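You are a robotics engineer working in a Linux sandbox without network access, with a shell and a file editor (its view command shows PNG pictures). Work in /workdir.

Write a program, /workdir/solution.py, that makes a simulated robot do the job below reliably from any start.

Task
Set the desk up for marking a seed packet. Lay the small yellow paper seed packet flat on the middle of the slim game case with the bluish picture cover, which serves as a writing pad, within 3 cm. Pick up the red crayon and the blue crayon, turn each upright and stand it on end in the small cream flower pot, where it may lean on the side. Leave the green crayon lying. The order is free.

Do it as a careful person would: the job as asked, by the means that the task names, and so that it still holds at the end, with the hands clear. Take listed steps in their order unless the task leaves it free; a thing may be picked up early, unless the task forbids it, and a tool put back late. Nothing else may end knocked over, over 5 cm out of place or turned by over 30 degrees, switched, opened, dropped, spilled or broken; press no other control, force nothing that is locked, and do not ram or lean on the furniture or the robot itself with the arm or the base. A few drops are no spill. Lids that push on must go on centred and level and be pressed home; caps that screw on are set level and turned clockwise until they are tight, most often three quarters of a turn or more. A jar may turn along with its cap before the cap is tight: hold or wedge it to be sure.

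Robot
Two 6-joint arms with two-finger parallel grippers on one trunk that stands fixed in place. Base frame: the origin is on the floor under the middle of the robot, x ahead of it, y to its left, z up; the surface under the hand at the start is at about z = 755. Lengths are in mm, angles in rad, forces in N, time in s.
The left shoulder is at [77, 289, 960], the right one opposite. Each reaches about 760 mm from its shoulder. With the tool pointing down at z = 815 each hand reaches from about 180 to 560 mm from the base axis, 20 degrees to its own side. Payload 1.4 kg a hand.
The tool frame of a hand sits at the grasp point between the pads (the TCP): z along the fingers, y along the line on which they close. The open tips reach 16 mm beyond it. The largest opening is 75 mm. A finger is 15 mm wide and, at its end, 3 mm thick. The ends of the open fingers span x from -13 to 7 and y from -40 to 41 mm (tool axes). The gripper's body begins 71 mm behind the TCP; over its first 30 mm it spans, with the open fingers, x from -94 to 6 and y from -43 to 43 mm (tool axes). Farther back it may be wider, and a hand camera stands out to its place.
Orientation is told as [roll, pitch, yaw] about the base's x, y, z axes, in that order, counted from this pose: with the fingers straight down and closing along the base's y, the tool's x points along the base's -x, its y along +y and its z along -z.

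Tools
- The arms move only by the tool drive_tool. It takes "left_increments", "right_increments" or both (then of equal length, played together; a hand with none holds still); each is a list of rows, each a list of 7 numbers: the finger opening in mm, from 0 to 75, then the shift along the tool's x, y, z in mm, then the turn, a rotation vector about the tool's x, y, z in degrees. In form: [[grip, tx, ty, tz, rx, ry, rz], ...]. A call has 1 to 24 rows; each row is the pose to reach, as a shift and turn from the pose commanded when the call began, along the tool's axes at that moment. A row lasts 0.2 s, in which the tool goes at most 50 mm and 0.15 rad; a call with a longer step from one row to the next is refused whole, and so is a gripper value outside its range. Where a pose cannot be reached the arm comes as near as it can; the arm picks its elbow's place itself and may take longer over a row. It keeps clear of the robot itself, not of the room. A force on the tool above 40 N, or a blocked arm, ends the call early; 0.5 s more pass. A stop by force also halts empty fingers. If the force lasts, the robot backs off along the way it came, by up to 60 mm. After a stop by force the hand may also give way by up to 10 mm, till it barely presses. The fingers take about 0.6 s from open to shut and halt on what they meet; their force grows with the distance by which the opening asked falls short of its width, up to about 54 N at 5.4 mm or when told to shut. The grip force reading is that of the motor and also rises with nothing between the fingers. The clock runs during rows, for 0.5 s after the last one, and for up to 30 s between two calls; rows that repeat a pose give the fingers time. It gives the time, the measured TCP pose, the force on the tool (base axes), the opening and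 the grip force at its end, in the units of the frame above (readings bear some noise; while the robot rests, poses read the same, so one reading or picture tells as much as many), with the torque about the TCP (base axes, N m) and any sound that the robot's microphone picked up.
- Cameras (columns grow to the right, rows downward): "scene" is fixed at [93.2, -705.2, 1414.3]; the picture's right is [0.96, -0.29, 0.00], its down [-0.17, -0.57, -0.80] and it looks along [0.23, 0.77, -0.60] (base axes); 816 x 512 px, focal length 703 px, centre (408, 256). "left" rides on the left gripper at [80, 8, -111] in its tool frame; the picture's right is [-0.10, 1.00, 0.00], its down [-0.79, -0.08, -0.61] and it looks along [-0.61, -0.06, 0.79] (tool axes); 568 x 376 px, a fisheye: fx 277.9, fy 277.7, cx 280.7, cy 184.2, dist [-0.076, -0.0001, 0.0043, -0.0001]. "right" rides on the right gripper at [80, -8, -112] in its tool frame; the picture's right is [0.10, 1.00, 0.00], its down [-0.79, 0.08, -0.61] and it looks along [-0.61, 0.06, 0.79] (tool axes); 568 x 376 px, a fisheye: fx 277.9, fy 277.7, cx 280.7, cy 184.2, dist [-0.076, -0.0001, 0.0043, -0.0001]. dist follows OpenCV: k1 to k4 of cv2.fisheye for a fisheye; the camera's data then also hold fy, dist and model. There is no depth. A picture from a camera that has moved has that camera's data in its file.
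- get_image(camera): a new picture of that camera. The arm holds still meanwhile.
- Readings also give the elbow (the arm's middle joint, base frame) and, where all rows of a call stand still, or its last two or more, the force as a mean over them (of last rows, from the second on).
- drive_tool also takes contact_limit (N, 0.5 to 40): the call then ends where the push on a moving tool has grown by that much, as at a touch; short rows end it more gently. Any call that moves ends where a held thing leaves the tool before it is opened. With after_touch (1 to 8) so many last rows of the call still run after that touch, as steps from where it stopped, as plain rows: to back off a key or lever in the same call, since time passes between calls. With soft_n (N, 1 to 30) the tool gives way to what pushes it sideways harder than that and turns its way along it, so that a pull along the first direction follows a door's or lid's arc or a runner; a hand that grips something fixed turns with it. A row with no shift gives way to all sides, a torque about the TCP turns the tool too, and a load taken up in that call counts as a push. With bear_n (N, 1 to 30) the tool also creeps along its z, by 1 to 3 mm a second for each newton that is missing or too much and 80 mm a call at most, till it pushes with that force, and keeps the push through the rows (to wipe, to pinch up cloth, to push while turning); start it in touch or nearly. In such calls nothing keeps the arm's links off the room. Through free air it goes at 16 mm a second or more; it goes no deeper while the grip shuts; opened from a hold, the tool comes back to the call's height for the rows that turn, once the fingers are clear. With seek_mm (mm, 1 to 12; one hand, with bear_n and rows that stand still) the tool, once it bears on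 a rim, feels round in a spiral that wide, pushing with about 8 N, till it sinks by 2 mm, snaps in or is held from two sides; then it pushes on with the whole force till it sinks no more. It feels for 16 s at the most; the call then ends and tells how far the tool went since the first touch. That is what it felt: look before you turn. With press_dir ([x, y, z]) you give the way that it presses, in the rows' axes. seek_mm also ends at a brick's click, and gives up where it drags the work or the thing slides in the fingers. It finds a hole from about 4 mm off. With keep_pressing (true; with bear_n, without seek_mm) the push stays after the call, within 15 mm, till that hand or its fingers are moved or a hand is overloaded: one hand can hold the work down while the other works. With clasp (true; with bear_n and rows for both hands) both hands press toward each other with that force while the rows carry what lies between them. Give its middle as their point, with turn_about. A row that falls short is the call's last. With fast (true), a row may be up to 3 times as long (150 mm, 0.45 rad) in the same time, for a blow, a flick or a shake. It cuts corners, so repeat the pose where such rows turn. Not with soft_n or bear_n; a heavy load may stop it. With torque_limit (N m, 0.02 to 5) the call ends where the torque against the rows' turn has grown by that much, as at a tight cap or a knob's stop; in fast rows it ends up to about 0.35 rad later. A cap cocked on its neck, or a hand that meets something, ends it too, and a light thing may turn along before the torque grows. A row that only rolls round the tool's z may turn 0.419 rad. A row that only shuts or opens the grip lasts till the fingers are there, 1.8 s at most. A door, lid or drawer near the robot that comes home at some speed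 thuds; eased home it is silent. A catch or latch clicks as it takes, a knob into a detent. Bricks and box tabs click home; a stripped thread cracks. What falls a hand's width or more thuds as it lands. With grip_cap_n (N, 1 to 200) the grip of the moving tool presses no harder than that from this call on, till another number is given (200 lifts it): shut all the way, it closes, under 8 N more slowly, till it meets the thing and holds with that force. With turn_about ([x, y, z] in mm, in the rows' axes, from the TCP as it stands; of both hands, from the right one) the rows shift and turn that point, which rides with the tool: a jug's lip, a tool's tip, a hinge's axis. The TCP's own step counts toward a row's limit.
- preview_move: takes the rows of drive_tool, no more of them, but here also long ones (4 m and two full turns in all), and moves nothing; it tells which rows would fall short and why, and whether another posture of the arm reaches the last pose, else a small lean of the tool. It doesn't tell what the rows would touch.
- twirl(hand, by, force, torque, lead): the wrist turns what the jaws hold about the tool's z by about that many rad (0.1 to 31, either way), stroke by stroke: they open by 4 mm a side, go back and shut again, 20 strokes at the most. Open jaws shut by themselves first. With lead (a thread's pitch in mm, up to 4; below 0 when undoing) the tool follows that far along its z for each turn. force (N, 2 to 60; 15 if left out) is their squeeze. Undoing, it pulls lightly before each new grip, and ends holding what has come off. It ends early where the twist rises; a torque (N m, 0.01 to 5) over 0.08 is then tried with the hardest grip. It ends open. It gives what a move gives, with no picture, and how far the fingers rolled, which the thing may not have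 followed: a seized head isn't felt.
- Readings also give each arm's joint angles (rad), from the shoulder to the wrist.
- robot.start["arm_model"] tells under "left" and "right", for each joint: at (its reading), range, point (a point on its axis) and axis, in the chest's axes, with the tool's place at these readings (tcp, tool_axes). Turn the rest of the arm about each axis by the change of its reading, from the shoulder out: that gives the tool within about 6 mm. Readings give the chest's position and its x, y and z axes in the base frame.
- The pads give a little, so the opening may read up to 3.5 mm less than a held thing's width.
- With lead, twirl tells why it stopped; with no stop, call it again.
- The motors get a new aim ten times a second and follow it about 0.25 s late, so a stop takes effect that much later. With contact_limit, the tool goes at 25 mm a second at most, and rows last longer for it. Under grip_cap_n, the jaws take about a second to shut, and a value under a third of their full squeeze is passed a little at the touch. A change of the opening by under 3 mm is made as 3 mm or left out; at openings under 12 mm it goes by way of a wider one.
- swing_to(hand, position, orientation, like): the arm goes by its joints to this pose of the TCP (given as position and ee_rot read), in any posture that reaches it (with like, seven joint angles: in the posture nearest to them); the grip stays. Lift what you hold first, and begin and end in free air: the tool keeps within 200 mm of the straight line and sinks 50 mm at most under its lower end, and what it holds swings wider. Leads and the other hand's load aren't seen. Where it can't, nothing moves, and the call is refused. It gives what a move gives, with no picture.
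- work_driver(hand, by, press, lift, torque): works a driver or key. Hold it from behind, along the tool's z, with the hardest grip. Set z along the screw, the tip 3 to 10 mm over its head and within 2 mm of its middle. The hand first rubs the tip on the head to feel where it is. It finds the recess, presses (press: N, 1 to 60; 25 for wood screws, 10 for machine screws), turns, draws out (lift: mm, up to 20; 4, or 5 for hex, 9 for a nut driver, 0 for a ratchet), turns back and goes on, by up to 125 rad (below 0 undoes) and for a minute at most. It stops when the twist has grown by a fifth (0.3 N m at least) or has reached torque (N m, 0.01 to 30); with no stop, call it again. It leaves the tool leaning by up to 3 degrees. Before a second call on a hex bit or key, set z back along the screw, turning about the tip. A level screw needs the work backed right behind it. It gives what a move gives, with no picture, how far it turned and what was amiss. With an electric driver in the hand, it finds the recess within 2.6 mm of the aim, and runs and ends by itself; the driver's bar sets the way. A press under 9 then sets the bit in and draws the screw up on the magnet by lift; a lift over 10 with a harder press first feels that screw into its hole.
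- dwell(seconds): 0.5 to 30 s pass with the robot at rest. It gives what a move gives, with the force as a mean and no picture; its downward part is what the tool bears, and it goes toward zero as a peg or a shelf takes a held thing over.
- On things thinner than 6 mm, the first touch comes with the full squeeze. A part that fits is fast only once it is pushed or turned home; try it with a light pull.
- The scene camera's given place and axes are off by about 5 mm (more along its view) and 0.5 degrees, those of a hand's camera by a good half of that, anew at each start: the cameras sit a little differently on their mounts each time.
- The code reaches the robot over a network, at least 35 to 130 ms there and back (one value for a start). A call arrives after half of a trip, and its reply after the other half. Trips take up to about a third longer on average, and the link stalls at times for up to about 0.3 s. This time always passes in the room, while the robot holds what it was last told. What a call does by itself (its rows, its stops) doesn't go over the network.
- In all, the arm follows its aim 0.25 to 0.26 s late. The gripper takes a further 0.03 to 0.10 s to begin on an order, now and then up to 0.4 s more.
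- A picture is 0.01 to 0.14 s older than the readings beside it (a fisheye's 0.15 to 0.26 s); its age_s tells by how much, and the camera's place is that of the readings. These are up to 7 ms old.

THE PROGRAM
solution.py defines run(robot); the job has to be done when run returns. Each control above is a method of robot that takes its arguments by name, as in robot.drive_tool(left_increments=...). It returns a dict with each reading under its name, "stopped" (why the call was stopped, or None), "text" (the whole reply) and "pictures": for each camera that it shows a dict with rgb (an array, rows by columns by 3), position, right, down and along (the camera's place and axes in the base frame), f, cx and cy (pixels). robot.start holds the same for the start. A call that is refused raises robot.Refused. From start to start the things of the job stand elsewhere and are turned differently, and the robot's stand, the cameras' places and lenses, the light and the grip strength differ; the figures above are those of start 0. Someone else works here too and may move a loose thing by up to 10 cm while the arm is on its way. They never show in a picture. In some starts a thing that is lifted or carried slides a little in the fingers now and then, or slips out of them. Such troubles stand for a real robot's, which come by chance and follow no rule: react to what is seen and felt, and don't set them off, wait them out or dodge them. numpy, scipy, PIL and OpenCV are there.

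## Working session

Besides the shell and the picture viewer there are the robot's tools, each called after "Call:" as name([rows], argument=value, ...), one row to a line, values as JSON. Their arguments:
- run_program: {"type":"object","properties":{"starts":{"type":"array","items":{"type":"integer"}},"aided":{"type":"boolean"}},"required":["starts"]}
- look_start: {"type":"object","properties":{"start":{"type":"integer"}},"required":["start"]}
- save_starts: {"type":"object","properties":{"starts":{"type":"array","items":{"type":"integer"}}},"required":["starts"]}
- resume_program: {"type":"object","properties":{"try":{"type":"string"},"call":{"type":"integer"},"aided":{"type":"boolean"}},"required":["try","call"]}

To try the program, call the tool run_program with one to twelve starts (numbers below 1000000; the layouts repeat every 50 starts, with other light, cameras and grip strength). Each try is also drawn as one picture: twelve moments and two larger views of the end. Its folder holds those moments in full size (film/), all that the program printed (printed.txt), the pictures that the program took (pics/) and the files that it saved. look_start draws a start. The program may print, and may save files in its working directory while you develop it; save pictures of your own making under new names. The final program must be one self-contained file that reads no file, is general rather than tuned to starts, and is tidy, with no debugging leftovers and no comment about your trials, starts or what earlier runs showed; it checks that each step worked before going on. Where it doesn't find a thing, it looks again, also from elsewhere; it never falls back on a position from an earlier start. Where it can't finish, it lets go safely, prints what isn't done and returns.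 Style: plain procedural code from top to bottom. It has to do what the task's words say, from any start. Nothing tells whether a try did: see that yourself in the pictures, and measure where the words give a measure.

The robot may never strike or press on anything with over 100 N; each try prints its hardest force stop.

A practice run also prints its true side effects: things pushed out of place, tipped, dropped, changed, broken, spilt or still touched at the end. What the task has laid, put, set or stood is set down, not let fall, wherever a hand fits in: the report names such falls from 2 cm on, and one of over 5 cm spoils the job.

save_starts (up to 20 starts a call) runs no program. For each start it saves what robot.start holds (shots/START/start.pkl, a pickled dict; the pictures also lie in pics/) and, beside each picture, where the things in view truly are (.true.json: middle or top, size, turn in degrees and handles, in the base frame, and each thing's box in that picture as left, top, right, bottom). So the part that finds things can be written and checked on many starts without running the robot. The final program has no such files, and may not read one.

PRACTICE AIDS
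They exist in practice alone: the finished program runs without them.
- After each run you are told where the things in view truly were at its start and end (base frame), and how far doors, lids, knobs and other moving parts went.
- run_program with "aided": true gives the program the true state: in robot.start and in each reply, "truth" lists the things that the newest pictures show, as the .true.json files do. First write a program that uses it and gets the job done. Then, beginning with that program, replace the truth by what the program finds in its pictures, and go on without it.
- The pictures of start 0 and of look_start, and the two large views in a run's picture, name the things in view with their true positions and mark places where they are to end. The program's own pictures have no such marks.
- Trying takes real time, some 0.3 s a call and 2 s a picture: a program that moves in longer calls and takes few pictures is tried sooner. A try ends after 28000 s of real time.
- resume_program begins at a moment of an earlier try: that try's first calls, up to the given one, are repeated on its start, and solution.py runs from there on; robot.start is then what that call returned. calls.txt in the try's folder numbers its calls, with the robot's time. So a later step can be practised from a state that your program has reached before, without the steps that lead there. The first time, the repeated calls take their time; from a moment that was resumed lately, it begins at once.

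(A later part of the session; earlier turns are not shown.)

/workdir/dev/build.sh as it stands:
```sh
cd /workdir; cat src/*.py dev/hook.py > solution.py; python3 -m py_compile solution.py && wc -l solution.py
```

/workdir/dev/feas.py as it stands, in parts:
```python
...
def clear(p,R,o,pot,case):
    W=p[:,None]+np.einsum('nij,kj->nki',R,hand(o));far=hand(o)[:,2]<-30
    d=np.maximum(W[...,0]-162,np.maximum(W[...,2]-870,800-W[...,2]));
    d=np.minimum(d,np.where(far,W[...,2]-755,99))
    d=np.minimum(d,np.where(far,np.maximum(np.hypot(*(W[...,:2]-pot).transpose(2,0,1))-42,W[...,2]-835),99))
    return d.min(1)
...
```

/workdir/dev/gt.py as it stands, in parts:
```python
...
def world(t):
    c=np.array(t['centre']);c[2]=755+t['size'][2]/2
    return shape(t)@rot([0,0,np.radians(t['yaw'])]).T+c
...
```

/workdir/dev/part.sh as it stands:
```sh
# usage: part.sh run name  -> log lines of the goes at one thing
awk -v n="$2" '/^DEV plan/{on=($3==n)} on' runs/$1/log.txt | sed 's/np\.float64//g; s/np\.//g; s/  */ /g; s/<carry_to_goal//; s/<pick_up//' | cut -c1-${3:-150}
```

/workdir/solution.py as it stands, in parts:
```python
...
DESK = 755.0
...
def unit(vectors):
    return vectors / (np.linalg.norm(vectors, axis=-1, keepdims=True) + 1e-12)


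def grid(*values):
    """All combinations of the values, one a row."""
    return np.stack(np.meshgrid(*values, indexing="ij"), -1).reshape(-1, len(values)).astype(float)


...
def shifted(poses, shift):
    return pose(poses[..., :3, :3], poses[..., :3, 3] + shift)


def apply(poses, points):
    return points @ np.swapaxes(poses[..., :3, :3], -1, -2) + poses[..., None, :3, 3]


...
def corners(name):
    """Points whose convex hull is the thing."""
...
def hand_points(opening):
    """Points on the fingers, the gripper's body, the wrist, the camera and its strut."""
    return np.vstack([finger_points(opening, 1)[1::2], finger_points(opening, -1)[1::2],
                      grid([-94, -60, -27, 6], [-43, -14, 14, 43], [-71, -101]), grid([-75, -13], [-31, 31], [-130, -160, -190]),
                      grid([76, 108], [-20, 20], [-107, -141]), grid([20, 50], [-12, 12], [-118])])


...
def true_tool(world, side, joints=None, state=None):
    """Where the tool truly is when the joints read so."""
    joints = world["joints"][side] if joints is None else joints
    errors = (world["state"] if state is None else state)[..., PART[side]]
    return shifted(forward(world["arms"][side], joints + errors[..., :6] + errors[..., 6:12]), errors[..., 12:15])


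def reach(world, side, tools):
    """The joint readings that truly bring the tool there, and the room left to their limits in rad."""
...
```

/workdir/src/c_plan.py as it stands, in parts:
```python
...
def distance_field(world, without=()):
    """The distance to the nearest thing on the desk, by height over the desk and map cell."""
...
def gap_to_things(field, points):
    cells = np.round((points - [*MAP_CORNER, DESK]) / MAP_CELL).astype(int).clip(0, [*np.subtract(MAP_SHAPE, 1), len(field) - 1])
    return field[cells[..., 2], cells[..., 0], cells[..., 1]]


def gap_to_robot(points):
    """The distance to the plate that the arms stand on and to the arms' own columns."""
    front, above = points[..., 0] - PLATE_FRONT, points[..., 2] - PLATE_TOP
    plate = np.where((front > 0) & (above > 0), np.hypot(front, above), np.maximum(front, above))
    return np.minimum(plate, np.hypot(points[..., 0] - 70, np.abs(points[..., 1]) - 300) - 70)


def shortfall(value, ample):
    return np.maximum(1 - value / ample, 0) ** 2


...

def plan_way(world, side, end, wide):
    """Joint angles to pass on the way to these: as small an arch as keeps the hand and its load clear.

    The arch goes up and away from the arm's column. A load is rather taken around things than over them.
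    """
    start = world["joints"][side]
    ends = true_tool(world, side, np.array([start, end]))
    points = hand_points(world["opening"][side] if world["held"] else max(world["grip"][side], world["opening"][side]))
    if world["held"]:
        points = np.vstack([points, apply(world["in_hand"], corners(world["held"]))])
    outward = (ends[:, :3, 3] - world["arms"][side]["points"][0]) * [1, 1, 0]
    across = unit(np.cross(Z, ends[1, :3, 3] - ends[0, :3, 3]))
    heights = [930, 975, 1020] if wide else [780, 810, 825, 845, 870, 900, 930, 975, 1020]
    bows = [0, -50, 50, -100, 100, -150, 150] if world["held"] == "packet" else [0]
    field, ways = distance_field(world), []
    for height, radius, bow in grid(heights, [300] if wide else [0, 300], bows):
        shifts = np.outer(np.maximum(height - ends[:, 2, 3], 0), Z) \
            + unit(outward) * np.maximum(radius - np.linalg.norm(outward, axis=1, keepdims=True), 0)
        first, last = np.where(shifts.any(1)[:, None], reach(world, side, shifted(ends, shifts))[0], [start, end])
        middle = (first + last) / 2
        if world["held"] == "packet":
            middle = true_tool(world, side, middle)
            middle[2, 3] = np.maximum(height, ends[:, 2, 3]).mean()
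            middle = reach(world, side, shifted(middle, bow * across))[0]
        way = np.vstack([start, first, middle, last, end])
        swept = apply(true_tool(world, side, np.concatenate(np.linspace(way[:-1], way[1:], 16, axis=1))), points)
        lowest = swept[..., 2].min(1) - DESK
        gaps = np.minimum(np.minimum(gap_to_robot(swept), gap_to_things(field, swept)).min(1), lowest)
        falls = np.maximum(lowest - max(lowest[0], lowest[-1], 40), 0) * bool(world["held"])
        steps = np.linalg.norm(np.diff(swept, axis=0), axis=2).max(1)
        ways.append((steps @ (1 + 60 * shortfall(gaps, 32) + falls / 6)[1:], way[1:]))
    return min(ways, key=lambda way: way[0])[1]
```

```bash
cd /workdir; for s in 9 12 8; do echo "=== $s"; sh dev/part.sh 013_start$s packet 140 | head -70; done
```

```text
=== 9
DEV plan packet left True [0.5 inf]
#45 t66 l travel<come_over n15 [245.6 31.8 820.8] h-23 t-18 l0.6 o62.3 g0.0 F[0.9, -0.2, 0.2] 
 [pic 14] l pot0.43 blu0.94 gre1.10 pac0.86 cost 4 [ 1.9 1.9 -1.9 -0.7 -0.4 -0.3]
#47 t68 l approach<close_on n2 [240. 29.8 802.7] h-23 t-20 l-0.0 o62.3 g0.0 F[0.9, 0.5, 2.2] 
 [pic 15] l pot0.38 blu0.91 gre1.01 pac0.88 cost 5 [-0.1 0.4 -0.1 -0.1 0.1 -0. ]
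#49 t69 l approach<close_on n1 [238.2 32.7 789.4] h-23 t-20 l0.1 o62.3 g0.1 F[-2.6, 3.5, 1.7] 
#50 t70 l approach<close_on n1 [238.2 31.4 784.6] h-24 t-20 l-0.1 o62.3 g0.1 F[-3.6, 4.2, 1.7] 
#51 t70 l approach<close_on n1 [237.8 31.8 781. ] h-24 t-20 l-0.0 o62.3 g0.3 F[-2.9, 2.0, 3.2] 
#52 t73 l touch_down<close_on n8 [239.1 30.3 772.4] h-24 t-20 l-0.2 o62.1 g0.1 F[-0.6, 2.7, 4.4] 
DEV touch above 0.7 aside -0.7
#53 t76 l set_grip<close_on n2 [238.7 30. 771.9] h-23 t-20 l-0.3 o44.6 g7.3 F[-0.8, 0.3, 2.6] 
#54 t77 l rise n3 [235.2 34.1 784.8] h-23 t-21 l0.4 o44.6 g7.3 F[0.1, 1.1, -2.6] 
#55 t78 l rise n2 [239.8 29.8 799.3] h-23 t-20 l-0.4 o44.6 g7.4 F[0.0, -0.5, -1.3] 
 [pic 16] l pot0.34 blu0.92 gre0.58 cost 4 [-0.3 -0.2 -0.3 0.1 0.1 0. ]
 TRUTH seed packet (232.0, 29.0, 784.0) -23.0 0
 in hand cover 0.75 share 1.00 strain 0.6 [-0.9 -1. 0.2] [-0.1 1.7 -0.3]
#57 t82 l travel n23 [361.2 -14. 832.4] h-77 t-7 l-2.0 o22.5 g0.0 F[2.3, -3.9, 0.5] STOP stopped in row 10 (left hand): the held thing left 
#58 t83 l set_grip<let_go<free_hand n2 [360.9 -13.6 830.8] h-77 t-7 l-2.1 o61.6 g0.0 F[2.4, -3.3, -0.3] 
#59 t85 l rise<free_hand n5 [362.2 -15.1 874.2] h-77 t-7 l-2.0 o61.6 g0.0 F[1.8, -3.1, 0.3] 
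DEV plan packet left True [0.4 inf]
#111 t164 l travel<come_over n24 [361.4 11.9 823.9] h-47 t22 l-7.1 o61.6 g0.1 F[-1.1, 1.4, -0.2] 
#112 t165 l travel<come_over n4 [334.7 -13.8 816.1] h-63 t25 l-1.0 o61.6 g0.0 F[3.7, -2.9, -0.5] 
 [pic 31] l pac0.99 cas0.71 cost 8 [ 0.3 2.9 -1.4 -0.3 0.2 -0.1]
#114 t166 l approach<close_on n2 [335.4 -13.6 809.4] h-64 t26 l0.3 o61.6 g0.1 F[0.8, -0.2, 1.8] 
 [pic 32] l pac0.98 cas0.74 cost 5 [ 0.7 -0.9 0.7 -0.1 -0.4 -0.1]
#116 t168 l approach<close_on n2 [331. -12. 791.5] h-64 t25 l0.1 o61.6 g0.1 F[-0.9, 0.5, 1.3] 
#117 t168 l approach<close_on n1 [332.6 -12.4 784.5] h-64 t25 l0.1 o61.6 g0.1 F[0.1, 0.4, 2.8] 
#118 t169 l approach<close_on n1 [332.9 -12.8 782.5] h-64 t25 l0.2 o61.6 g0.2 F[0.7, -0.2, 2.2] 
#119 t171 l touch_down<close_on n8 [332.7 -13.8 772.6] h-64 t25 l0.2 o61.4 g0.1 F[-1.2, 1.8, 5.8] 
DEV touch above 0.1 aside 0.0
#120 t174 l set_grip<close_on n2 [331.8 -14.4 772.2] h-64 t25 l-0.1 o44.6 g5.4 F[-0.6, 1.6, 4.1] 
#121 t175 l rise n3 [325.4 -5.9 780.1] h-64 t23 l-0.7 o44.6 g5.7 F[-0.8, 0.1, -1.9] 
#122 t176 l rise n3 [334.5 -16.1 800. ] h-64 t26 l0.1 o44.6 g5.6 F[0.9, 0.6, -2.6] 
 [pic 33] l cas0.79 cost 1 [-1.1 0.2 -0.6 0.2 0.2 0. ]
 TRUTH seed packet (329.0, -14.0, 784.0) -64.0 1
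 in hand cover 0.77 share 0.80 strain 0.3 [ 1.3 -0.3 -0.3] [0. 0.9 0. ]
#124 t179 l travel n7 [531.1 2.8 827.9] h-30 t27 l-0.6 o44.6 g5.6 F[-6.4, 3.8, -0.5] 
 [pic 34] s pot0.61 cas0.70 cost 0 
 TRUTH seed packet (524.0, 1.0, 814.0) -30.0 3
 [pic 35] l cas0.42 cost 1 [-0.5 -3. 1.5 0.3 -0.2 -0. ]
 in hand cover 0.94 share 1.00 strain 0.3 [-1.4 -0.1 -0.1] [-0.3 -1.5 -0. ]
#127 t180 l approach<lay_down n3 [528.2 2.6 806. ] h-30 t25 l0.2 o44.6 g5.9 F[-11.8, 7.4, 0.8] 
 [pic 36] l cas0.47 cost 2 [ 1.8 1. 0.5 -0.3 -0.2 -0.2]
 TRUTH seed packet (523.0, 6.0, 791.0) -29.0 1
#129 t181 l approach<lay_down n1 [529.3 5.1 797. ] h-30 t24 l0.4 o44.6 g6.2 F[-11.8, 7.0, 0.2] 
#130 t184 l touch_down<lay_down n12 [531.8 3.9 786.5] h-30 t24 l0.5 o44.4 g5.1 F[0.9, -0.6, 3.3] 
DEV lay above -0.3
#131 t186 l set_grip<let_go<lay_down n2 [531.8 3.3 786.6] h-30 t24 l0.7 o61.4 g0.1 F[-3.4, 2.0, 3.9] 
#132 t187 l rise<lay_down n5 [526.3 8.2 814.1] h-30 t22 l0.8 o61.4 g0.0 F[0.6, -1.2, -1.6] 
#133 t189 l rise<lay_down n4 [533.3 2.4 844.6] h-30 t25 l0.6 o61.4 g0.0 F[0.0, 0.7, -1.4] 
 [pic 37] l pac0.94 cas0.57 cost 8 [ 0.8 5.5 -1. -1. 0.5 0. ]
 TRUTH seed packet (522.0, -1.0, 771.0) -29.0 0
 TRUTH game case (520.0, -2.0, 762.0) 176.0 0
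#135 t190 l travel<look_at<check_case n4 [468.8 19.5 897.6] h-20 t26 l-0.2 o61.4 g0.0 F[4.9, -1.6, 0.1] 
 [pic 38] l pac1.05 cas0.64 cost 11 [-1.1 -0.3 0.4 -0. 0. 0.4]
#137 t196 l travel<look_at<check_pot n22 [503.9 306.5 927.9] h100 t-20 l-0.7 o61.4 g0.1 F[-4.6, -1.6, 0.5] 
 [pic 39] l pot0.90 gre0.98 cost 2 [ 2.4 -3.6 0.8 0.2 1. -0.1]
#139 t202 l travel<park n24 [238.4 436.6 999.5] h-39 t6 l-0.3 o61.4 g0.2 F[2.4, 1.3, 2.0] 
END {'red': 2, 'blue': 2, 'packet': 2} failed 1 cpu 15
=== 12
DEV plan packet right False [4.8 4.2]
#56 t84 l travel<park<make_room<come_over n21 [233.8 438.3 998.2] h-39 t6 l-0.3 o22.1 g0.0 F[2.1, 0.9, 1.4] 
#57 t88 r travel<come_over n14 [ 306.5 -144.7 820.3] h-42 t-0 l0.7 o61.4 g0.0 F[0.5, 0.1, 0.8] 
 [pic 18] r pot0.60 pac1.00 cost 2 [ 1.4 0. 0.9 -0.2 -0.2 0.2]
#59 t89 r approach<close_on n2 [ 307.8 -146.9 800.1] h-42 t-0 l0.4 o61.4 g0.0 F[-0.3, 1.6, 2.3] 
 [pic 19] r pot0.62 pac0.99 cost 4 [-0.5 0.4 0.1 0.1 0.1 -0.2]
#61 t90 r approach<close_on n1 [ 307.9 -149.5 788.3] h-42 t-0 l-0.3 o61.4 g0.1 F[-1.2, -0.1, 1.2] 
#62 t90 r approach<close_on n1 [ 310.4 -149. 785. ] h-42 t0 l0.1 o61.4 g0.0 F[-0.1, 0.6, 1.0] 
#63 t91 r approach<close_on n1 [ 307.7 -149.2 779.8] h-42 t0 l-0.1 o61.4 g0.1 F[-0.3, -0.5, 2.4] 
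#64 t93 r touch_down<close_on n8 [ 307.9 -149.1 772.1] h-42 t0 l-0.0 o61.4 g0.2 F[-1.2, -0.7, 4.1] 
DEV touch above 1.1 aside -0.7
#65 t96 r set_grip<close_on n2 [ 307.2 -149.6 772.2] h-42 t0 l-0.3 o44.6 g5.6 F[-0.9, -1.3, 3.7] 
#66 t97 r rise n3 [ 303.6 -151.5 789. ] h-42 t-0 l-1.3 o44.6 g6.2 F[0.0, -0.3, -3.4] 
 [pic 20] r pot0.68 cost 1 [ 0.4 -0.4 -0.2 0.1 -0.1 0.3]
 TRUTH seed packet (309.0, -152.0, 774.0) 138.0 1
 in hand cover 0.71 share 1.00 strain 0.8 [-1.4 1.2 -1.2] [-0.3 1.1 -0.3]
#68 t103 r travel<lay_aside n23 [ 319.9 -138.8 805.2] h90 t1 l-0.8 o44.6 g5.6 F[-0.9, -1.5, 1.5] 
 [pic 21] r pot0.40 cost 1 [ 0.3 0.5 -1.4 -0.2 -0.3 0.1]
 TRUTH seed packet (327.0, -143.0, 788.0) -90.0 5
#70 t104 r approach<lay_down<lay_aside n2 [ 317.9 -138. 791. ] h90 t1 l-0.0 o44.6 g6.2 F[-1.0, -0.3, 0.9] 
#71 t105 r approach<lay_down<lay_aside n1 [ 315.9 -137. 783.3] h91 t1 l0.3 o44.6 g5.9 F[0.9, 0.2, 0.9] 
#72 t108 r touch_down<lay_down<lay_aside n12 [ 316.6 -137.3 772.6] h91 t1 l0.3 o44.6 g5.6 F[-0.2, -1.1, 2.5] 
DEV lay above 0.4
#73 t109 r set_grip<let_go<lay_down<lay_aside n2 [ 316.8 -137.5 771.7] h90 t2 l0.0 o61.6 g0.0 F[0.1, -0.3, 3.6] 
#74 t111 r rise<lay_down<lay_aside n5 [ 312.8 -140.7 818.3] h91 t1 l1.2 o61.6 g0.1 F[0.4, -0.2, -3.0] 
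 [pic 22] r pot0.42 pac1.06 cost 5 [-1.1 0.2 -0.2 -0.4 -0.2 0. ]
 TRUTH seed packet (323.0, -142.0, 757.0) -89.0 0
DEV plan packet right True [2.2 4.2]
#76 t114 r travel<come_over n8 [ 316.1 -140.3 819.3] h90 t40 l-0.2 o61.6 g0.1 F[2.7, 1.8, 0.0] 
 [pic 23] r pot0.58 pac1.05 cost 5 [-0.5 0.9 -0.8 -0.2 -0.3 0. ]
#78 t115 r approach<close_on n2 [ 317.4 -141. 804.5] h90 t41 l-0.8 o61.6 g0.0 F[0.5, 0.3, 4.5] 
 [pic 24] r pot0.52 pac1.05 cost 5 [-0.8 0.2 0.9 -0.1 -0. 0.2]
#80 t116 r approach<close_on n2 [ 314.6 -142. 790.7] h90 t40 l0.1 o61.6 g0.0 F[0.0, 0.2, 2.5] 
#81 t117 r approach<close_on n1 [ 313.8 -143.2 784.3] h90 t40 l0.4 o61.6 g0.1 F[-0.2, 0.9, 2.4] 
#82 t118 r approach<close_on n1 [ 316.6 -142.3 780.7] h90 t40 l-0.3 o61.6 g0.0 F[-0.3, 1.0, 2.6] 
#83 t120 r touch_down<close_on n8 [ 316.7 -142.2 772.5] h90 t40 l-0.2 o61.6 g0.3 F[-0.7, -0.2, 5.0] 
DEV touch above 0.8 aside -1.4
#84 t122 r set_grip<close_on n2 [ 313.8 -142. 772.3] h90 t40 l0.6 o44.6 g4.4 F[-0.9, -1.0, 5.7] 
#85 t123 r rise n3 [ 310.5 -143.6 790.3] h90 t40 l0.8 o44.6 g4.1 F[0.6, -0.3, -2.8] 
 [pic 25] r pot0.39 cost 3 [ 1.2 -1.1 -0.7 0.3 0.4 0. ]
 TRUTH seed packet (319.0, -144.0, 775.0) -90.0 0
 in hand cover 0.81 share 0.78 strain 0.3 [ 1.5 0.4 -0.3] [ 0.1 -0.2 -0.2]
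#87 t127 r travel n15 [ 717. -175.6 830.5] h16 t49 l-0.7 o44.6 g5.3 F[-8.9, -1.3, -0.6] 
 [pic 26] s pot0.66 cas0.54 cost -1 
 TRUTH seed packet (728.0, -177.0, 818.0) -163.0 10
 [pic 27] r cas0.64 cost 1 [ 0.4 -1.8 0.9 0.3 0. -0.5]
 in hand cover 0.72 share 0.60 strain 0.2 [0. 0. 0.] [-0. -0. -0.]
#90 t128 r approach<lay_down n2 [ 714.1 -176.1 813.6] h15 t48 l-0.1 o44.6 g5.2 F[7.5, 0.7, 1.3] 
 [pic 28] r cas0.62 cost 1 [-0.1 -0.5 -0.2 -0. 0.1 -0. ]
 TRUTH seed packet (724.0, -177.0, 798.0) -164.0 8
#92 t130 r approach<lay_down n2 [ 711. -177.1 798.6] h15 t48 l-0.1 o44.6 g4.9 F[2.6, 0.3, 2.0] 
#93 t133 r touch_down<lay_down n12 [ 718.4 -175.5 783.8] h15 t50 l-0.4 o44.6 g5.0 F[-5.8, -0.7, 3.2] 
DEV lay above -6.1
#94 t134 r set_grip<let_go<lay_down n2 [ 719. -175.7 785.8] h15 t50 l-0.3 o61.6 g0.1 F[-2.4, -0.6, -0.3] 
#95 t136 r rise<lay_down n6 [ 708.2 -177.6 802.6] h15 t46 l0.1 o61.6 g0.1 F[1.2, -0.1, -3.2] 
#96 t137 r rise<lay_down n5 [ 719.3 -175.9 847.1] h15 t50 l-0.3 o61.6 g0.2 F[5.4, 1.6, -2.1] 
 [pic 29] r pac1.03 cas0.62 cost 5 [-0.9 1.1 -1.8 -0.3 0.2 0.1]
 TRUTH seed packet (730.0, -175.0, 771.0) -165.0 0
 TRUTH game case (729.0, -175.0, 762.0) -94.0 0
#98 t139 r travel<look_at<check_case n4 [ 634.7 -194.4 880.5] h20 t41 l-0.0 o61.6 g0.1 F[5.8, 2.2, -0.6] 
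 [pic 30] r pac1.01 cas0.93 cost 3 [ 0.4 1.6 0.2 -0.2 -0.2 -0. ]
#100 t144 r travel<look_at<check_pot n19 [418.4 -61.4 929.2] h120 t-5 l1.0 o61.6 g0.0 F[1.5, 1.4, -0.8] 
 [pic 31] r pot0.90 cost 1 [ 1. 0.5 -1. 0.1 0. 0.1]
#102 t148 r travel<park n16 [ 239.4 -442.6 1002.3] h41 t7 l-0.4 o61.6 g0.0 F[2.9, -1.6, 1.1] 
END {'red': 1, 'blue': 1, 'packet': 2} failed 0 cpu 11
=== 8
DEV plan packet right True [1.7 inf]
#59 t82 l travel<park<make_room<come_over n19 [ 241.1 443. 1000.3] h-40 t7 l0.2 o22.1 g0.1 F[2.4, 0.2, 1.0] 
#60 t88 r travel<come_over n24 [ 313. -284.6 852.2] h-87 t-0 l-0.1 o62.1 g0.1 F[6.0, 0.4, 0.2] 
#61 t89 r travel<come_over n4 [ 214.8 -289. 813.1] h-87 t-0 l-0.2 o62.1 g0.1 F[3.3, -0.4, 0.2] 
 [pic 21] r pac1.06 cas0.48 cost 2 [-0.7 -1.5 -1.4 0.8 -0.3 0. ]
#63 t90 r approach<close_on n2 [ 217.7 -289.1 800.5] h-88 t0 l0.7 o62.1 g0.1 F[-1.6, -0.9, 1.7] 
 [pic 22] r pac1.08 cas0.51 cost 1 [ 0.5 -0.4 0.2 -0. -0.1 0. ]
#65 t91 r approach<close_on n1 [ 216.9 -288.3 790.3] h-87 t0 l-0.1 o62.1 g0.0 F[-1.3, -1.3, 2.0] 
#66 t92 r approach<close_on n1 [ 214.3 -288.9 783.8] h-88 t0 l-0.3 o62.1 g0.1 F[0.3, 0.7, 1.8] 
#67 t93 r approach<close_on n1 [ 215.5 -288.4 779.3] h-88 t0 l0.2 o62.1 g0.0 F[0.0, -0.1, 1.3] 
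#68 t95 r touch_down<close_on n8 [ 216.1 -288.3 774.6] h-87 t0 l0.3 o62.1 g0.1 F[0.3, -0.3, 2.3] 
DEV touch above 3.6 aside 0.2
#69 t97 r set_grip<close_on n2 [ 215.5 -287.5 773.6] h-87 t-0 l0.3 o44.4 g8.0 F[0.3, -1.7, 0.8] 
#70 t98 r rise n3 [ 211. -286.7 796.1] h-87 t-0 l-0.5 o44.4 g8.7 F[0.7, -1.1, -2.3] 
 [pic 23] r cas0.51 cost 0 [-0.4 0. -0.1 0. 0. 0.1]
 TRUTH seed packet (225.0, -284.0, 780.0) 93.0 1
 in hand cover 0.70 share 0.96 strain 0.6 [-0.7 0.1 -1.3] [-0.5 0.5 0.7]
#72 t101 r travel n10 [ 390.5 -386.9 819.5] h-105 t0 l1.0 o44.4 g8.2 F[-4.2, 1.8, 0.1] 
 [pic 24] s pot0.90 red0.92 gre0.98 cas0.92 cost 0 
 TRUTH seed packet (402.0, -382.0, 806.0) 76.0 2
 [pic 25] r cas0.61 cost 1 [-1.2 -1.4 1.2 0.1 -0. -0.1]
 in hand cover 0.72 share 1.00 strain 0.7 [ 0.3 0.2 -2.2] [ 0.2 1.2 -0.5]
#75 t103 r approach<lay_down n2 [ 394. -391.1 807.7] h-106 t2 l1.2 o44.4 g8.4 F[-1.7, 0.0, 0.8] 
 [pic 26] r cas0.58 cost 2 [-0.4 -1. 0.9 -0. -0. 0.2]
 TRUTH seed packet (407.0, -387.0, 794.0) 75.0 1
#77 t104 r approach<lay_down n1 [ 390.1 -387.9 799.5] h-105 t1 l-0.1 o44.4 g9.3 F[3.0, -0.6, 0.9] 
#78 t107 r touch_down<lay_down n12 [ 390.5 -388.1 786.6] h-105 t1 l0.0 o44.4 g8.9 F[-1.8, 0.3, 3.2] 
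DEV lay above -1.9
#79 t108 r set_grip<let_go<lay_down n2 [ 389.2 -387.5 783.1] h-105 t1 l-0.5 o62.3 g0.1 F[-1.4, 0.1, 2.1] 
#80 t110 r rise<lay_down n6 [ 385.9 -385.2 833.8] h-105 t1 l-1.0 o62.3 g0.0 F[-2.5, 0.2, -1.9] 
 [pic 27] r pac1.08 cas0.63 cost 0 [-0.2 0.3 -0.1 0.1 -0. 0. ]
 TRUTH seed packet (405.0, -383.0, 771.0) 75.0 0
#82 t112 r travel<look_at<check_case n4 [ 388.2 -406.4 906.4] h-119 t-5 l-0.3 o62.3 g0.0 F[-0.7, -0.3, -2.5] 
 [pic 28] r pac1.07 cas0.82 cost 1 [-0.1 1.2 -0.2 0.1 0.2 -0.2]
```

```bash
cd /workdir; cp -r src src_013; python3 - <<'E'
import re
p='src/c_plan.py'; s=open(p).read()
old=s[s.index('def plan_way'):]
new='''def plan_way(world, side, end, wide):
    """Joint angles to pass on the way to these: as small an arch as keeps the hand and its load clear.

    The arch goes up and away from the arm's column. The packet is carried just high enough to pass
    over the case, and rather around taller things than over them.
    """
    start, low = world["joints"][side], world["held"] == "packet"
    ends = true_tool(world, side, np.array([start, end]))
    points = hand_points(world["opening"][side] if world["held"] else max(world["grip"][side], world["opening"][side]))
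    if world["held"]:
        points = np.vstack([points, apply(world["in_hand"], corners(world["held"]))])
    outward = (ends[:, :3, 3] - world["arms"][side]["points"][0]) * [1, 1, 0]
    across = unit(np.cross(Z, ends[1, :3, 3] - ends[0, :3, 3]))
    heights = [780, 808, 825, 845, 870, 900, 930, 975, 1020][6 if wide else 1 if low else 0:]
    bows = [0, -50, 50, -100, 100, -150, 150] if low else [0]
    field, ways = distance_field(world, ("case",) if low else ()), []
    for height, radius, bow in grid(heights, [300] if wide else [0, 300], bows):
        shifts = np.outer(np.maximum(height - ends[:, 2, 3], 0), Z) \\
            + unit(outward) * np.maximum(radius - np.linalg.norm(outward, axis=1, keepdims=True), 0)
        first, last = np.where(shifts.any(1)[:, None], reach(world, side, shifted(ends, shifts))[0], [start, end])
        middle = (first + last) / 2
        if low:
            middle = true_tool(world, side, middle)
            middle[2, 3] = np.maximum(height, ends[:, 2, 3]).mean()
            middle = reach(world, side, shifted(middle, bow * across))[0]
        way = np.vstack([start, first, middle, last, end])
        swept = apply(true_tool(world, side, np.concatenate(np.linspace(way[:-1], way[1:], 16, axis=1))), points)
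        lowest = swept[..., 2].min(1) - DESK
        gaps = np.minimum(np.minimum(gap_to_robot(swept), gap_to_things(field, swept)).min(1), lowest)
        falls = np.maximum(lowest - max(lowest[0], lowest[-1], 40), 0) * bool(world["held"])
        steps = np.linalg.norm(np.diff(swept, axis=0), axis=2).max(1)
        ways.append((steps @ (1 + 60 * shortfall(gaps, 32) + falls / 6)[1:], way[1:]))
    return min(ways, key=lambda way: way[0])[1]
'''
s=s.replace(old,new); open(p,'w').write(s)
E
sh dev/build.sh; python3 -c "import ast;ast.parse(open('solution.py').read())"
```

```text
1312 solution.py
```

Call:
run_program(starts=[13,14,15,16,17,18,20,21], aided=true)

```text
start 13: the program ran to its end; ended at 154 s after 108 calls; force stops 0; side effects: none; picture: runs/014_start13/film.png
truly, at the start (base frame, mm): seed packet middle [365.0, 0.0, 757.0], turned 26.0 degrees; game case middle [537.0, -10.0, 762.0], turned -7.0 degrees; crayon middle [310.0, 113.0, 759.0], turned -60.0 degrees; old pot top [570.0, 212.0, 759.0], turned -27.0 degrees; crayon middle [355.0, 225.0, 759.0], turned 147.0 degrees; crayon middle [322.0, 280.0, 759.0], turned -180.0 degrees; expired card middle [300.0, -510.0, 755.0], turned -90.0 degrees; blank photo card middle [300.0, -260.0, 755.0], turned -90.0 degrees; small sponge middle [240.0, 470.0, 771.0]; expired card middle [300.0, -600.0, 755.0], turned -82.0 degrees; flower pot middle [570.0, 212.0, 787.0], turned -27.0 degrees; blank photo card middle [300.0, -170.0, 755.0], turned -90.0 degrees; photo printer print button middle [610.0, -335.0, 822.0], slid to -0.0 (shut 0.0, open 2.0); expired card middle [300.0, -690.0, 755.0], turned -74.0 degrees; shredder switch middle [580.0, -678.0, 1002.0],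 slid to 0.0 (shut 0.0, open 14.0); shredder middle [630.0, -610.0, 875.0], turned -90.0 degrees
truly, at the end (base frame, mm): seed packet middle [538.0, -9.0, 771.0], turned 30.0 degrees; game case middle [537.0, -10.0, 762.0], turned -7.0 degrees; crayon middle [584.0, 193.0, 795.0], turned -61.0 degrees; old pot top [570.0, 212.0, 759.0], turned -27.0 degrees; crayon middle [590.0, 222.0, 795.0], turned 30.0 degrees; small sponge middle [240.0, 470.0, 771.0]; expired card middle [300.0, -510.0, 755.0], turned -90.0 degrees; expired card middle [300.0, -600.0, 755.0], turned -82.0 degrees; crayon middle [322.0, 280.0, 759.0], turned -180.0 degrees; blank photo card middle [300.0, -260.0, 755.0], turned -90.0 degrees; expired card middle [300.0, -690.0, 755.0], turned -74.0 degrees; blank photo card middle [300.0, -170.0, 755.0], turned -90.0 degrees; photo printer print button middle [610.0, -335.0, 822.0], slid to -0.0 (shut 0.0, open 2.0); photos drawer middle [380.0, -570.0, 613.0], slid to 0.0 (shut 0.0, open 351.0); shredder middle [630.0, -610.0, 875.0], turned -90.0 degrees; flower pot middle [570.0, 212.0, 787.0], turned -27.0 degrees
truly, parts that move: photo printer print button slides from 0 (shut) to 2 (open) mm: -0 at the start, -0 to -0 on the way, -0 at the end; shredder switch slides from 0 (shut) to 14 (open) mm: 0 at the start, 0 to 0 on the way, 0 at the end; shredder bin slides from 0 (shut) to 120 (open) mm: 0 at the start, 0 to 0 on the way, 0 at the end; photo printer power button slides from 0 (shut) to 2 (open) mm: -0 at the start, -0 to -0 on the way, -0 at the end; printer ribbon lid turns from 0 (shut) to 100 (open) degrees: -0 at the start, -0 to -0 on the way, -0 at the end; photos drawer slides from 0 (shut) to 351 (open) mm: 0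 at the start, 0 to 0 on the way, 0 at the end
END {'red': 1, 'blue': 2, 'packet': 1} failed 0 cpu 11

start 14: the program ran to its end; ended at 122 s after 84 calls; force stops 0; side effects: none; picture: runs/014_start14/film.png
truly, at the start (base frame, mm): seed packet middle [285.0, -200.0, 757.0], turned 81.0 degrees; game case middle [565.0, -129.0, 762.0], turned 92.0 degrees; crayon middle [350.0, -32.0, 759.0], turned 10.0 degrees; old pot top [517.0, 113.0, 759.0], turned -62.0 degrees; crayon middle [386.0, 42.0, 759.0], turned -83.0 degrees; blank photo card middle [300.0, -270.0, 755.0], turned -90.0 degrees; crayon middle [323.0, 180.0, 759.0], turned 180.0 degrees; blank photo card middle [300.0, -360.0, 755.0], turned -90.0 degrees; flower pot middle [517.0, 113.0, 787.0], turned -62.0 degrees; photo printer power button middle [610.0, -265.0, 822.0], slid to -0.0 (shut 0.0, open 2.0); small sponge middle [240.0, 370.0, 771.0]; photo printer middle [595.0, -350.0, 787.0], turned -90.0 degrees; photo printer print button middle [610.0, -435.0, 822.0], slid to -0.0 (shut 0.0, open 2.0); printer ribbon lid middle [674.0, -350.0, 831.0], turned to -0.0 degrees (shut 0.0, open 100.0); used ribbon cartridge middle [672.0, -350.0, 810.0], turned -90.0 degrees
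truly, at the end (base frame, mm): seed packet middle [568.0, -133.0, 771.0], turned 45.0 degrees; game case middle [567.0, -131.0, 762.0], turned 92.0 degrees; crayon middle [537.0, 119.0, 795.0], turned 32.0 degrees; old pot top [517.0, 112.0, 759.0], turned -63.0 degrees; crayon middle [518.0, 98.0, 792.0], turned -90.0 degrees; small sponge middle [240.0, 370.0, 771.0]; blank photo card middle [300.0, -360.0, 755.0], turned -90.0 degrees; expired card middle [300.0, -610.0, 755.0], turned -90.0 degrees; blank photo card middle [300.0, -270.0, 755.0], turned -90.0 degrees; crayon middle [323.0, 180.0, 759.0], turned 180.0 degrees; expired card middle [300.0, -700.0, 755.0], turned -82.0 degrees; photo printer print button middle [610.0, -435.0, 822.0], slid to -0.0 (shut 0.0, open 2.0); expired card middle [300.0, -790.0, 755.0], turned -74.0 degrees; desk lamp middle [561.0, 630.0, 983.0], turned -90.0 degrees
truly, parts that move: photo printer power button slides from 0 (shut) to 2 (open) mm: -0 at the start, -0 to -0 on the way, -0 at the end; photo printer print button slides from 0 (shut) to 2 (open) mm: -0 at the start, -0 to -0 on the way, -0 at the end; printer ribbon lid turns from 0 (shut) to 100 (open) degrees: -0 at the start, -0 to -0 on the way, -0 at the end
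END {'red': 1, 'blue': 1, 'packet': 1} failed 0 cpu 8

start 15: the program ran to its end; ended at 1 s after 2 calls; force stops 0; side effects: none; picture: runs/014_start15/film.png
truly, at the start (base frame, mm): seed packet middle [469.0, -159.0, 757.0], turned -159.0 degrees; game case middle [596.0, -66.0, 762.0], turned 91.0 degrees; crayon middle [368.0, -35.0, 759.0], turned 176.0 degrees; old pot top [529.0, 91.0, 759.0], turned 177.0 degrees; crayon middle [223.0, 20.0, 759.0], turned -62.0 degrees; crayon middle [322.0, 180.0, 759.0], turned -180.0 degrees; flower pot middle [529.0, 91.0, 787.0], turned 177.0 degrees; blank photo card middle [300.0, -360.0, 755.0], turned -90.0 degrees; expired card middle [300.0, -610.0, 755.0], turned -90.0 degrees; small sponge middle [240.0, 370.0, 771.0]; blank photo card middle [300.0, -270.0, 755.0], turned -90.0 degrees; expired card middle [300.0, -700.0, 755.0], turned -82.0 degrees; expired card middle [300.0, -790.0, 755.0], turned -74.0 degrees; photo printer print button middle [610.0, -435.0, 822.0], slid to -0.0 (shut 0.0, open 2.0); shredder switch middle [580.0, -778.0, 1002.0], slid to 0.0 (shut 0.0, open 14.0)
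truly, at the end (base frame, mm): seed packet middle [469.0, -159.0, 757.0], turned -159.0 degrees; game case middle [596.0, -66.0, 762.0], turned 91.0 degrees; crayon middle [368.0, -35.0, 759.0], turned 176.0 degrees; old pot top [529.0, 91.0, 759.0], turned 177.0 degrees; crayon middle [223.0, 20.0, 759.0], turned -62.0 degrees; crayon middle [322.0, 180.0, 759.0], turned -180.0 degrees; flower pot middle [529.0, 91.0, 787.0], turned 177.0 degrees; blank photo card middle [300.0, -360.0, 755.0], turned -90.0 degrees; expired card middle [300.0, -610.0, 755.0], turned -90.0 degrees; small sponge middle [240.0, 370.0, 771.0]; blank photo card middle [300.0, -270.0, 755.0], turned -90.0 degrees; expired card middle [300.0, -700.0, 755.0], turned -82.0 degrees; expired card middle [300.0, -790.0, 755.0], turned -74.0 degrees; photo printer print button middle [610.0, -435.0, 822.0], slid to -0.0 (shut 0.0, open 2.0); shredder switch middle [580.0, -778.0, 1002.0], slid to 0.0 (shut 0.0, open 14.0)
truly, parts that move: photo printer print button slides from 0 (shut) to 2 (open) mm: -0 at the start, -0 to -0 on the way, -0 at the end; shredder switch slides from 0 (shut) to 14 (open) mm: 0 at the start, 0 to 0 on the way, 0 at the end
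The robot refused a move: 75.1 is not a number from 0 to 75
EXCEPTION Traceback (most recent call last):
  File "solution.py", line 1309, in run
    try: _run(_Spy(robot))
         ~~~~^^^^^^^^^^^^^
  File "solution.py", line 1252, in run
    park(robot, world, side)
    ~~~~^^^^^^^^^^^^^^^^^^^^
  File "solution.py", line 915, in park
    travel(robot, world, side, joints)
    ~~~~~~^^^^^^^^^^^^^^^^^^^^^^^^^^^^
  File "solution.py", line 887, in travel
    stopped = drive(robot, world, side, plan_way(world, side, joints, wide), rest=1)
  File "solution.py", line 871, in drive
    reply = robot.drive_tool(**{side + "_increments": rows.tolist()}, **limits)
  File "solution.py", line 1297, in call
    r = getattr(s.r, name)(**k); _LOG.append((name, k, r)); _NOW['n'] += 1
           ~~~~~~~~~~~~^^
Refused: 75.1 is not a number from 0 to 75

END {'red': 0, 'blue': 0, 'packet': 0} failed 0 cpu 1

start 16: the program ran to its end; ended at 169 s after 112 calls; force stops 0; side effects: none; picture: runs/014_start16/film.png
truly, at the start (base frame, mm): seed packet middle [262.0, -44.0, 757.0], turned -116.0 degrees; game case middle [531.0, -90.0, 762.0], turned 171.0 degrees; crayon middle [356.0, -70.0, 759.0], turned -147.0 degrees; old pot top [510.0, 95.0, 759.0], turned -33.0 degrees; crayon middle [258.0, 92.0, 759.0], turned 102.0 degrees; crayon middle [323.0, 230.0, 759.0], turned 180.0 degrees; blank photo card middle [300.0, -220.0, 755.0], turned -90.0 degrees; flower pot middle [510.0, 95.0, 787.0], turned -33.0 degrees; blank photo card middle [300.0, -310.0, 755.0], turned -90.0 degrees; small sponge middle [240.0, 420.0, 771.0]; photo printer power button middle [610.0, -215.0, 822.0], slid to -0.0 (shut 0.0, open 2.0); photo printer middle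 [595.0, -300.0, 787.0], turned -90.0 degrees; printer ribbon lid middle [674.0, -300.0, 831.0], turned to -0.0 degrees (shut 0.0, open 100.0); photo printer print button middle [610.0, -385.0, 822.0], slid to -0.0 (shut 0.0, open 2.0); used ribbon cartridge middle [672.0, -300.0, 810.0], turned -90.0 degrees
truly, at the end (base frame, mm): seed packet middle [537.0, -87.0, 771.0], turned -44.0 degrees; game case middle [531.0, -90.0, 762.0], turned 171.0 degrees; crayon middle [505.0, 71.0, 796.0], turned -89.0 degrees; old pot top [510.0, 94.0, 759.0], turned -34.0 degrees; crayon middle [529.0, 102.0, 795.0], turned 28.0 degrees; small sponge middle [240.0, 420.0, 771.0]; expired card middle [300.0, -560.0, 755.0], turned -90.0 degrees; blank photo card middle [300.0, -310.0, 755.0], turned -90.0 degrees; expired card middle [300.0, -650.0, 755.0], turned -82.0 degrees; blank photo card middle [300.0, -220.0, 755.0], turned -90.0 degrees; crayon middle [323.0, 230.0, 759.0], turned 180.0 degrees; expired card middle [300.0, -740.0, 755.0], turned -74.0 degrees; photos drawer middle [380.0, -620.0, 613.0], slid to 0.0 (shut 0.0, open 351.0)
truly, parts that move: photo printer power button slides from 0 (shut) to 2 (open) mm: -0 at the start, -0 to -0 on the way, -0 at the end; printer ribbon lid turns from 0 (shut) to 100 (open) degrees: -0 at the start, -0 to -0 on the way, -0 at the end; photo printer print button slides from 0 (shut) to 2 (open) mm: -0 at the start, -0 to -0 on the way, -0 at the end; photos drawer slides from 0 (shut) to 351 (open) mm: 0 at the start, 0 to 0 on the way, 0 at the end
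END {'red': 1, 'blue': 2, 'packet': 1} failed 0 cpu 12

start 17: the program ran to its end; ended at 150 s after 105 calls; force stops 0; side effects: none; picture: runs/014_start17/film.png
truly, at the start (base frame, mm): seed packet middle [412.0, -186.0, 757.0], turned 142.0 degrees; game case middle [628.0, -100.0, 762.0], turned -102.0 degrees; crayon middle [293.0, -37.0, 759.0], turned 137.0 degrees; old pot top [467.0, 127.0, 759.0], turned -95.0 degrees; crayon middle [252.0, 94.0, 759.0], turned -99.0 degrees; blank photo card middle [350.0, -270.0, 755.0], turned -90.0 degrees; crayon middle [373.0, 180.0, 759.0], turned 180.0 degrees; blank photo card middle [350.0, -360.0, 755.0], turned -90.0 degrees; flower pot middle [467.0, 127.0, 787.0], turned -95.0 degrees; small sponge middle [290.0, 370.0, 771.0]; photo printer power button middle [660.0, -265.0, 822.0], slid to -0.0 (shut 0.0, open 2.0); photo printer middle [645.0, -350.0, 787.0], turned -90.0 degrees; photo printer print button middle [660.0, -435.0, 822.0], slid to -0.0 (shut 0.0, open 2.0); printer ribbon lid middle [724.0, -350.0, 831.0], turned to -0.0 degrees (shut 0.0, open 100.0); used ribbon cartridge middle [722.0, -350.0, 810.0], turned -90.0 degrees
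truly, at the end (base frame, mm): seed packet middle [638.0, -103.0, 771.0], turned -166.0 degrees; game case middle [630.0, -102.0, 762.0], turned -102.0 degrees; crayon middle [483.0, 143.0, 795.0], turned 45.0 degrees; old pot top [467.0, 127.0, 759.0], turned -95.0 degrees; crayon middle [470.0, 109.0, 794.0], turned -74.0 degrees; small sponge middle [290.0, 370.0, 771.0]; blank photo card middle [350.0, -360.0, 755.0], turned -90.0 degrees; blank photo card middle [350.0, -270.0, 755.0], turned -90.0 degrees; expired card middle [350.0, -610.0, 755.0], turned -90.0 degrees; expired card middle [350.0, -700.0, 755.0], turned -82.0 degrees; crayon middle [373.0, 180.0, 759.0], turned 180.0 degrees; expired card middle [350.0, -790.0, 755.0], turned -74.0 degrees; flower pot middle [467.0, 127.0, 787.0], turned -95.0 degrees
truly, parts that move: photo printer power button slides from 0 (shut) to 2 (open) mm: -0 at the start, -0 to -0 on the way, -0 at the end; photo printer print button slides from 0 (shut) to 2 (open) mm: -0 at the start, -0 to -0 on the way, -0 at the end; printer ribbon lid turns from 0 (shut) to 100 (open) degrees: -0 at the start, -0 to -0 on the way, -0 at the end
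END {'red': 2, 'blue': 1, 'packet': 1} failed 0 cpu 10

start 18: the program ran to its end; ended at 136 s after 103 calls; force stops 0; side effects: none; picture: runs/014_start18/film.png
truly, at the start (base frame, mm): seed packet middle [297.0, -175.0, 757.0], turned -37.0 degrees; game case middle [588.0, -121.0, 762.0], turned -155.0 degrees; crayon middle [266.0, -71.0, 759.0], turned 96.0 degrees; old pot top [584.0, 96.0, 759.0], turned 153.0 degrees; crayon middle [318.0, 7.0, 759.0], turned -43.0 degrees; blank photo card middle [350.0, -270.0, 755.0], turned -90.0 degrees; crayon middle [373.0, 180.0, 759.0], turned 180.0 degrees; blank photo card middle [350.0, -360.0, 755.0], turned -90.0 degrees; small sponge middle [290.0, 370.0, 771.0]; flower pot middle [584.0, 96.0, 787.0], turned 153.0 degrees; photo printer power button middle [660.0, -265.0, 822.0], slid to -0.0 (shut 0.0, open 2.0); photo printer print button middle [660.0, -435.0, 822.0], slid to -0.0 (shut 0.0, open 2.0); photo printer middle [645.0, -350.0, 787.0], turned -90.0 degrees
truly, at the end (base frame, mm): seed packet middle [595.0, -112.0, 771.0], turned 16.0 degrees; game case middle [588.0, -113.0, 762.0], turned -155.0 degrees; crayon middle [603.0, 110.0, 795.0], turned 48.0 degrees; old pot top [584.0, 95.0, 759.0], turned 153.0 degrees; crayon middle [590.0, 81.0, 793.0], turned -74.0 degrees; small sponge middle [290.0, 370.0, 771.0]; blank photo card middle [350.0, -360.0, 755.0], turned -90.0 degrees; blank photo card middle [350.0, -270.0, 755.0], turned -90.0 degrees; expired card middle [350.0, -610.0, 755.0], turned -90.0 degrees; expired card middle [350.0, -700.0, 755.0], turned -82.0 degrees; crayon middle [373.0, 180.0, 759.0], turned 180.0 degrees; expired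 card middle [350.0, -790.0, 755.0], turned -74.0 degrees
truly, parts that move: photo printer power button slides from 0 (shut) to 2 (open) mm: -0 at the start, -0 to -0 on the way, -0 at the end; photo printer print button slides from 0 (shut) to 2 (open) mm: -0 at the start, -0 to -0 on the way, -0 at the end; printer ribbon lid turns from 0 (shut) to 100 (open) degrees: -0 at the start, -0 to -0 on the way, -0 at the end
END {'red': 1, 'blue': 1, 'packet': 1} failed 0 cpu 12

start 20: the program ran to its end; ended at 127 s after 87 calls; force stops 0; side effects: none; picture: runs/014_start20/film.png
truly, at the start (base frame, mm): seed packet middle [316.0, 71.0, 757.0], turned -172.0 degrees; game case middle [516.0, -14.0, 762.0], turned -78.0 degrees; crayon middle [390.0, 58.0, 759.0], turned -98.0 degrees; crayon middle [418.0, 177.0, 759.0], turned -56.0 degrees; blank photo card middle [350.0, -170.0, 755.0], turned -90.0 degrees; crayon middle [372.0, 280.0, 759.0], turned -180.0 degrees; blank photo card middle [350.0, -260.0, 755.0], turned -90.0 degrees; small sponge middle [290.0, 470.0, 771.0]; flower pot middle [611.0, 178.0, 787.0], turned -52.0 degrees; photo printer power button middle [660.0, -165.0, 822.0], slid to -0.0 (shut 0.0, open 2.0)
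truly, at the end (base frame, mm): seed packet middle [509.0, -14.0, 771.0], turned -105.0 degrees; game case middle [509.0, -12.0, 762.0], turned -78.0 degrees; crayon middle [621.0, 162.0, 794.0], turned -61.0 degrees; old pot top [611.0, 178.0, 759.0], turned -52.0 degrees; crayon middle [632.0, 189.0, 795.0], turned 28.0 degrees; small sponge middle [290.0, 470.0, 771.0]; expired card middle [350.0, -510.0, 755.0], turned -90.0 degrees; expired card middle [350.0, -600.0, 755.0], turned -82.0 degrees; crayon middle [372.0, 280.0, 759.0], turned -180.0 degrees; blank photo card middle [350.0, -260.0, 755.0], turned -90.0 degrees; expired card middle [350.0, -690.0, 755.0], turned -74.0 degrees; blank photo card middle [350.0, -170.0, 755.0], turned -90.0 degrees; photos drawer middle [430.0, -570.0, 613.0], slid to 0.0 (shut 0.0, open 351.0)
truly, parts that move: photo printer power button slides from 0 (shut) to 2 (open) mm: -0 at the start, -0 to -0 on the way, -0 at the end; photos drawer slides from 0 (shut) to 351 (open) mm: 0 at the start, 0 to 0 on the way, 0 at the end; printer ribbon lid turns from 0 (shut) to 100 (open) degrees: -0 at the start, -0 to -0 on the way, -0 at the end; photo printer print button slides from 0 (shut) to 2 (open) mm: -0 at the start, -0 to -0 on the way, -0 at the end
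END {'red': 1, 'blue': 1, 'packet': 1} failed 0 cpu 8

start 21: the program ran to its end; ended at 182 s after 129 calls; force stops 0; side effects: none; picture: runs/014_start21/film.png
truly, at the start (base frame, mm): seed packet middle [344.0, -120.0, 757.0], turned -15.0 degrees; game case middle [647.0, -111.0, 762.0], turned -166.0 degrees; crayon middle [412.0, -2.0, 759.0], turned 92.0 degrees; old pot top [567.0, 96.0, 759.0], turned 138.0 degrees; crayon middle [346.0, -24.0, 759.0], turned 168.0 degrees; blank photo card middle [400.0, -320.0, 755.0], turned -90.0 degrees; crayon middle [423.0, 130.0, 759.0], turned 180.0 degrees; blank photo card middle [400.0, -410.0, 755.0], turned -90.0 degrees; small sponge middle [340.0, 320.0, 771.0]; flower pot middle [567.0, 96.0, 787.0], turned 138.0 degrees; photo printer power button middle [710.0, -315.0, 822.0], slid to -0.0 (shut 0.0, open 2.0)
truly, at the end (base frame, mm): seed packet middle [653.0, -115.0, 771.0], turned 15.0 degrees; game case middle [650.0, -117.0, 762.0], turned -166.0 degrees; crayon middle [584.0, 108.0, 795.0], turned 48.0 degrees; old pot top [567.0, 94.0, 759.0], turned 136.0 degrees; crayon middle [577.0, 81.0, 793.0], turned -48.0 degrees; small sponge middle [340.0, 320.0, 771.0]; blank photo card middle [400.0, -410.0, 755.0], turned -90.0 degrees; blank photo card middle [400.0, -320.0, 755.0], turned -90.0 degrees; expired card middle [400.0, -660.0, 755.0], turned -90.0 degrees; crayon middle [423.0, 130.0, 759.0], turned 180.0 degrees; expired card middle [400.0, -750.0, 755.0], turned -82.0 degrees
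truly, parts that move: photo printer power button slides from 0 (shut) to 2 (open) mm: -0 at the start, -0 to -0 on the way, -0 at the end; printer ribbon lid turns from 0 (shut) to 100 (open) degrees: -0 at the start, -0 to -0 on the way, -0 at the end; photo printer print button slides from 0 (shut) to 2 (open) mm: -0 at the start, -0 to -0 on the way, -0 at the end
END {'red': 2, 'blue': 3, 'packet': 1} failed 0 cpu 13
```

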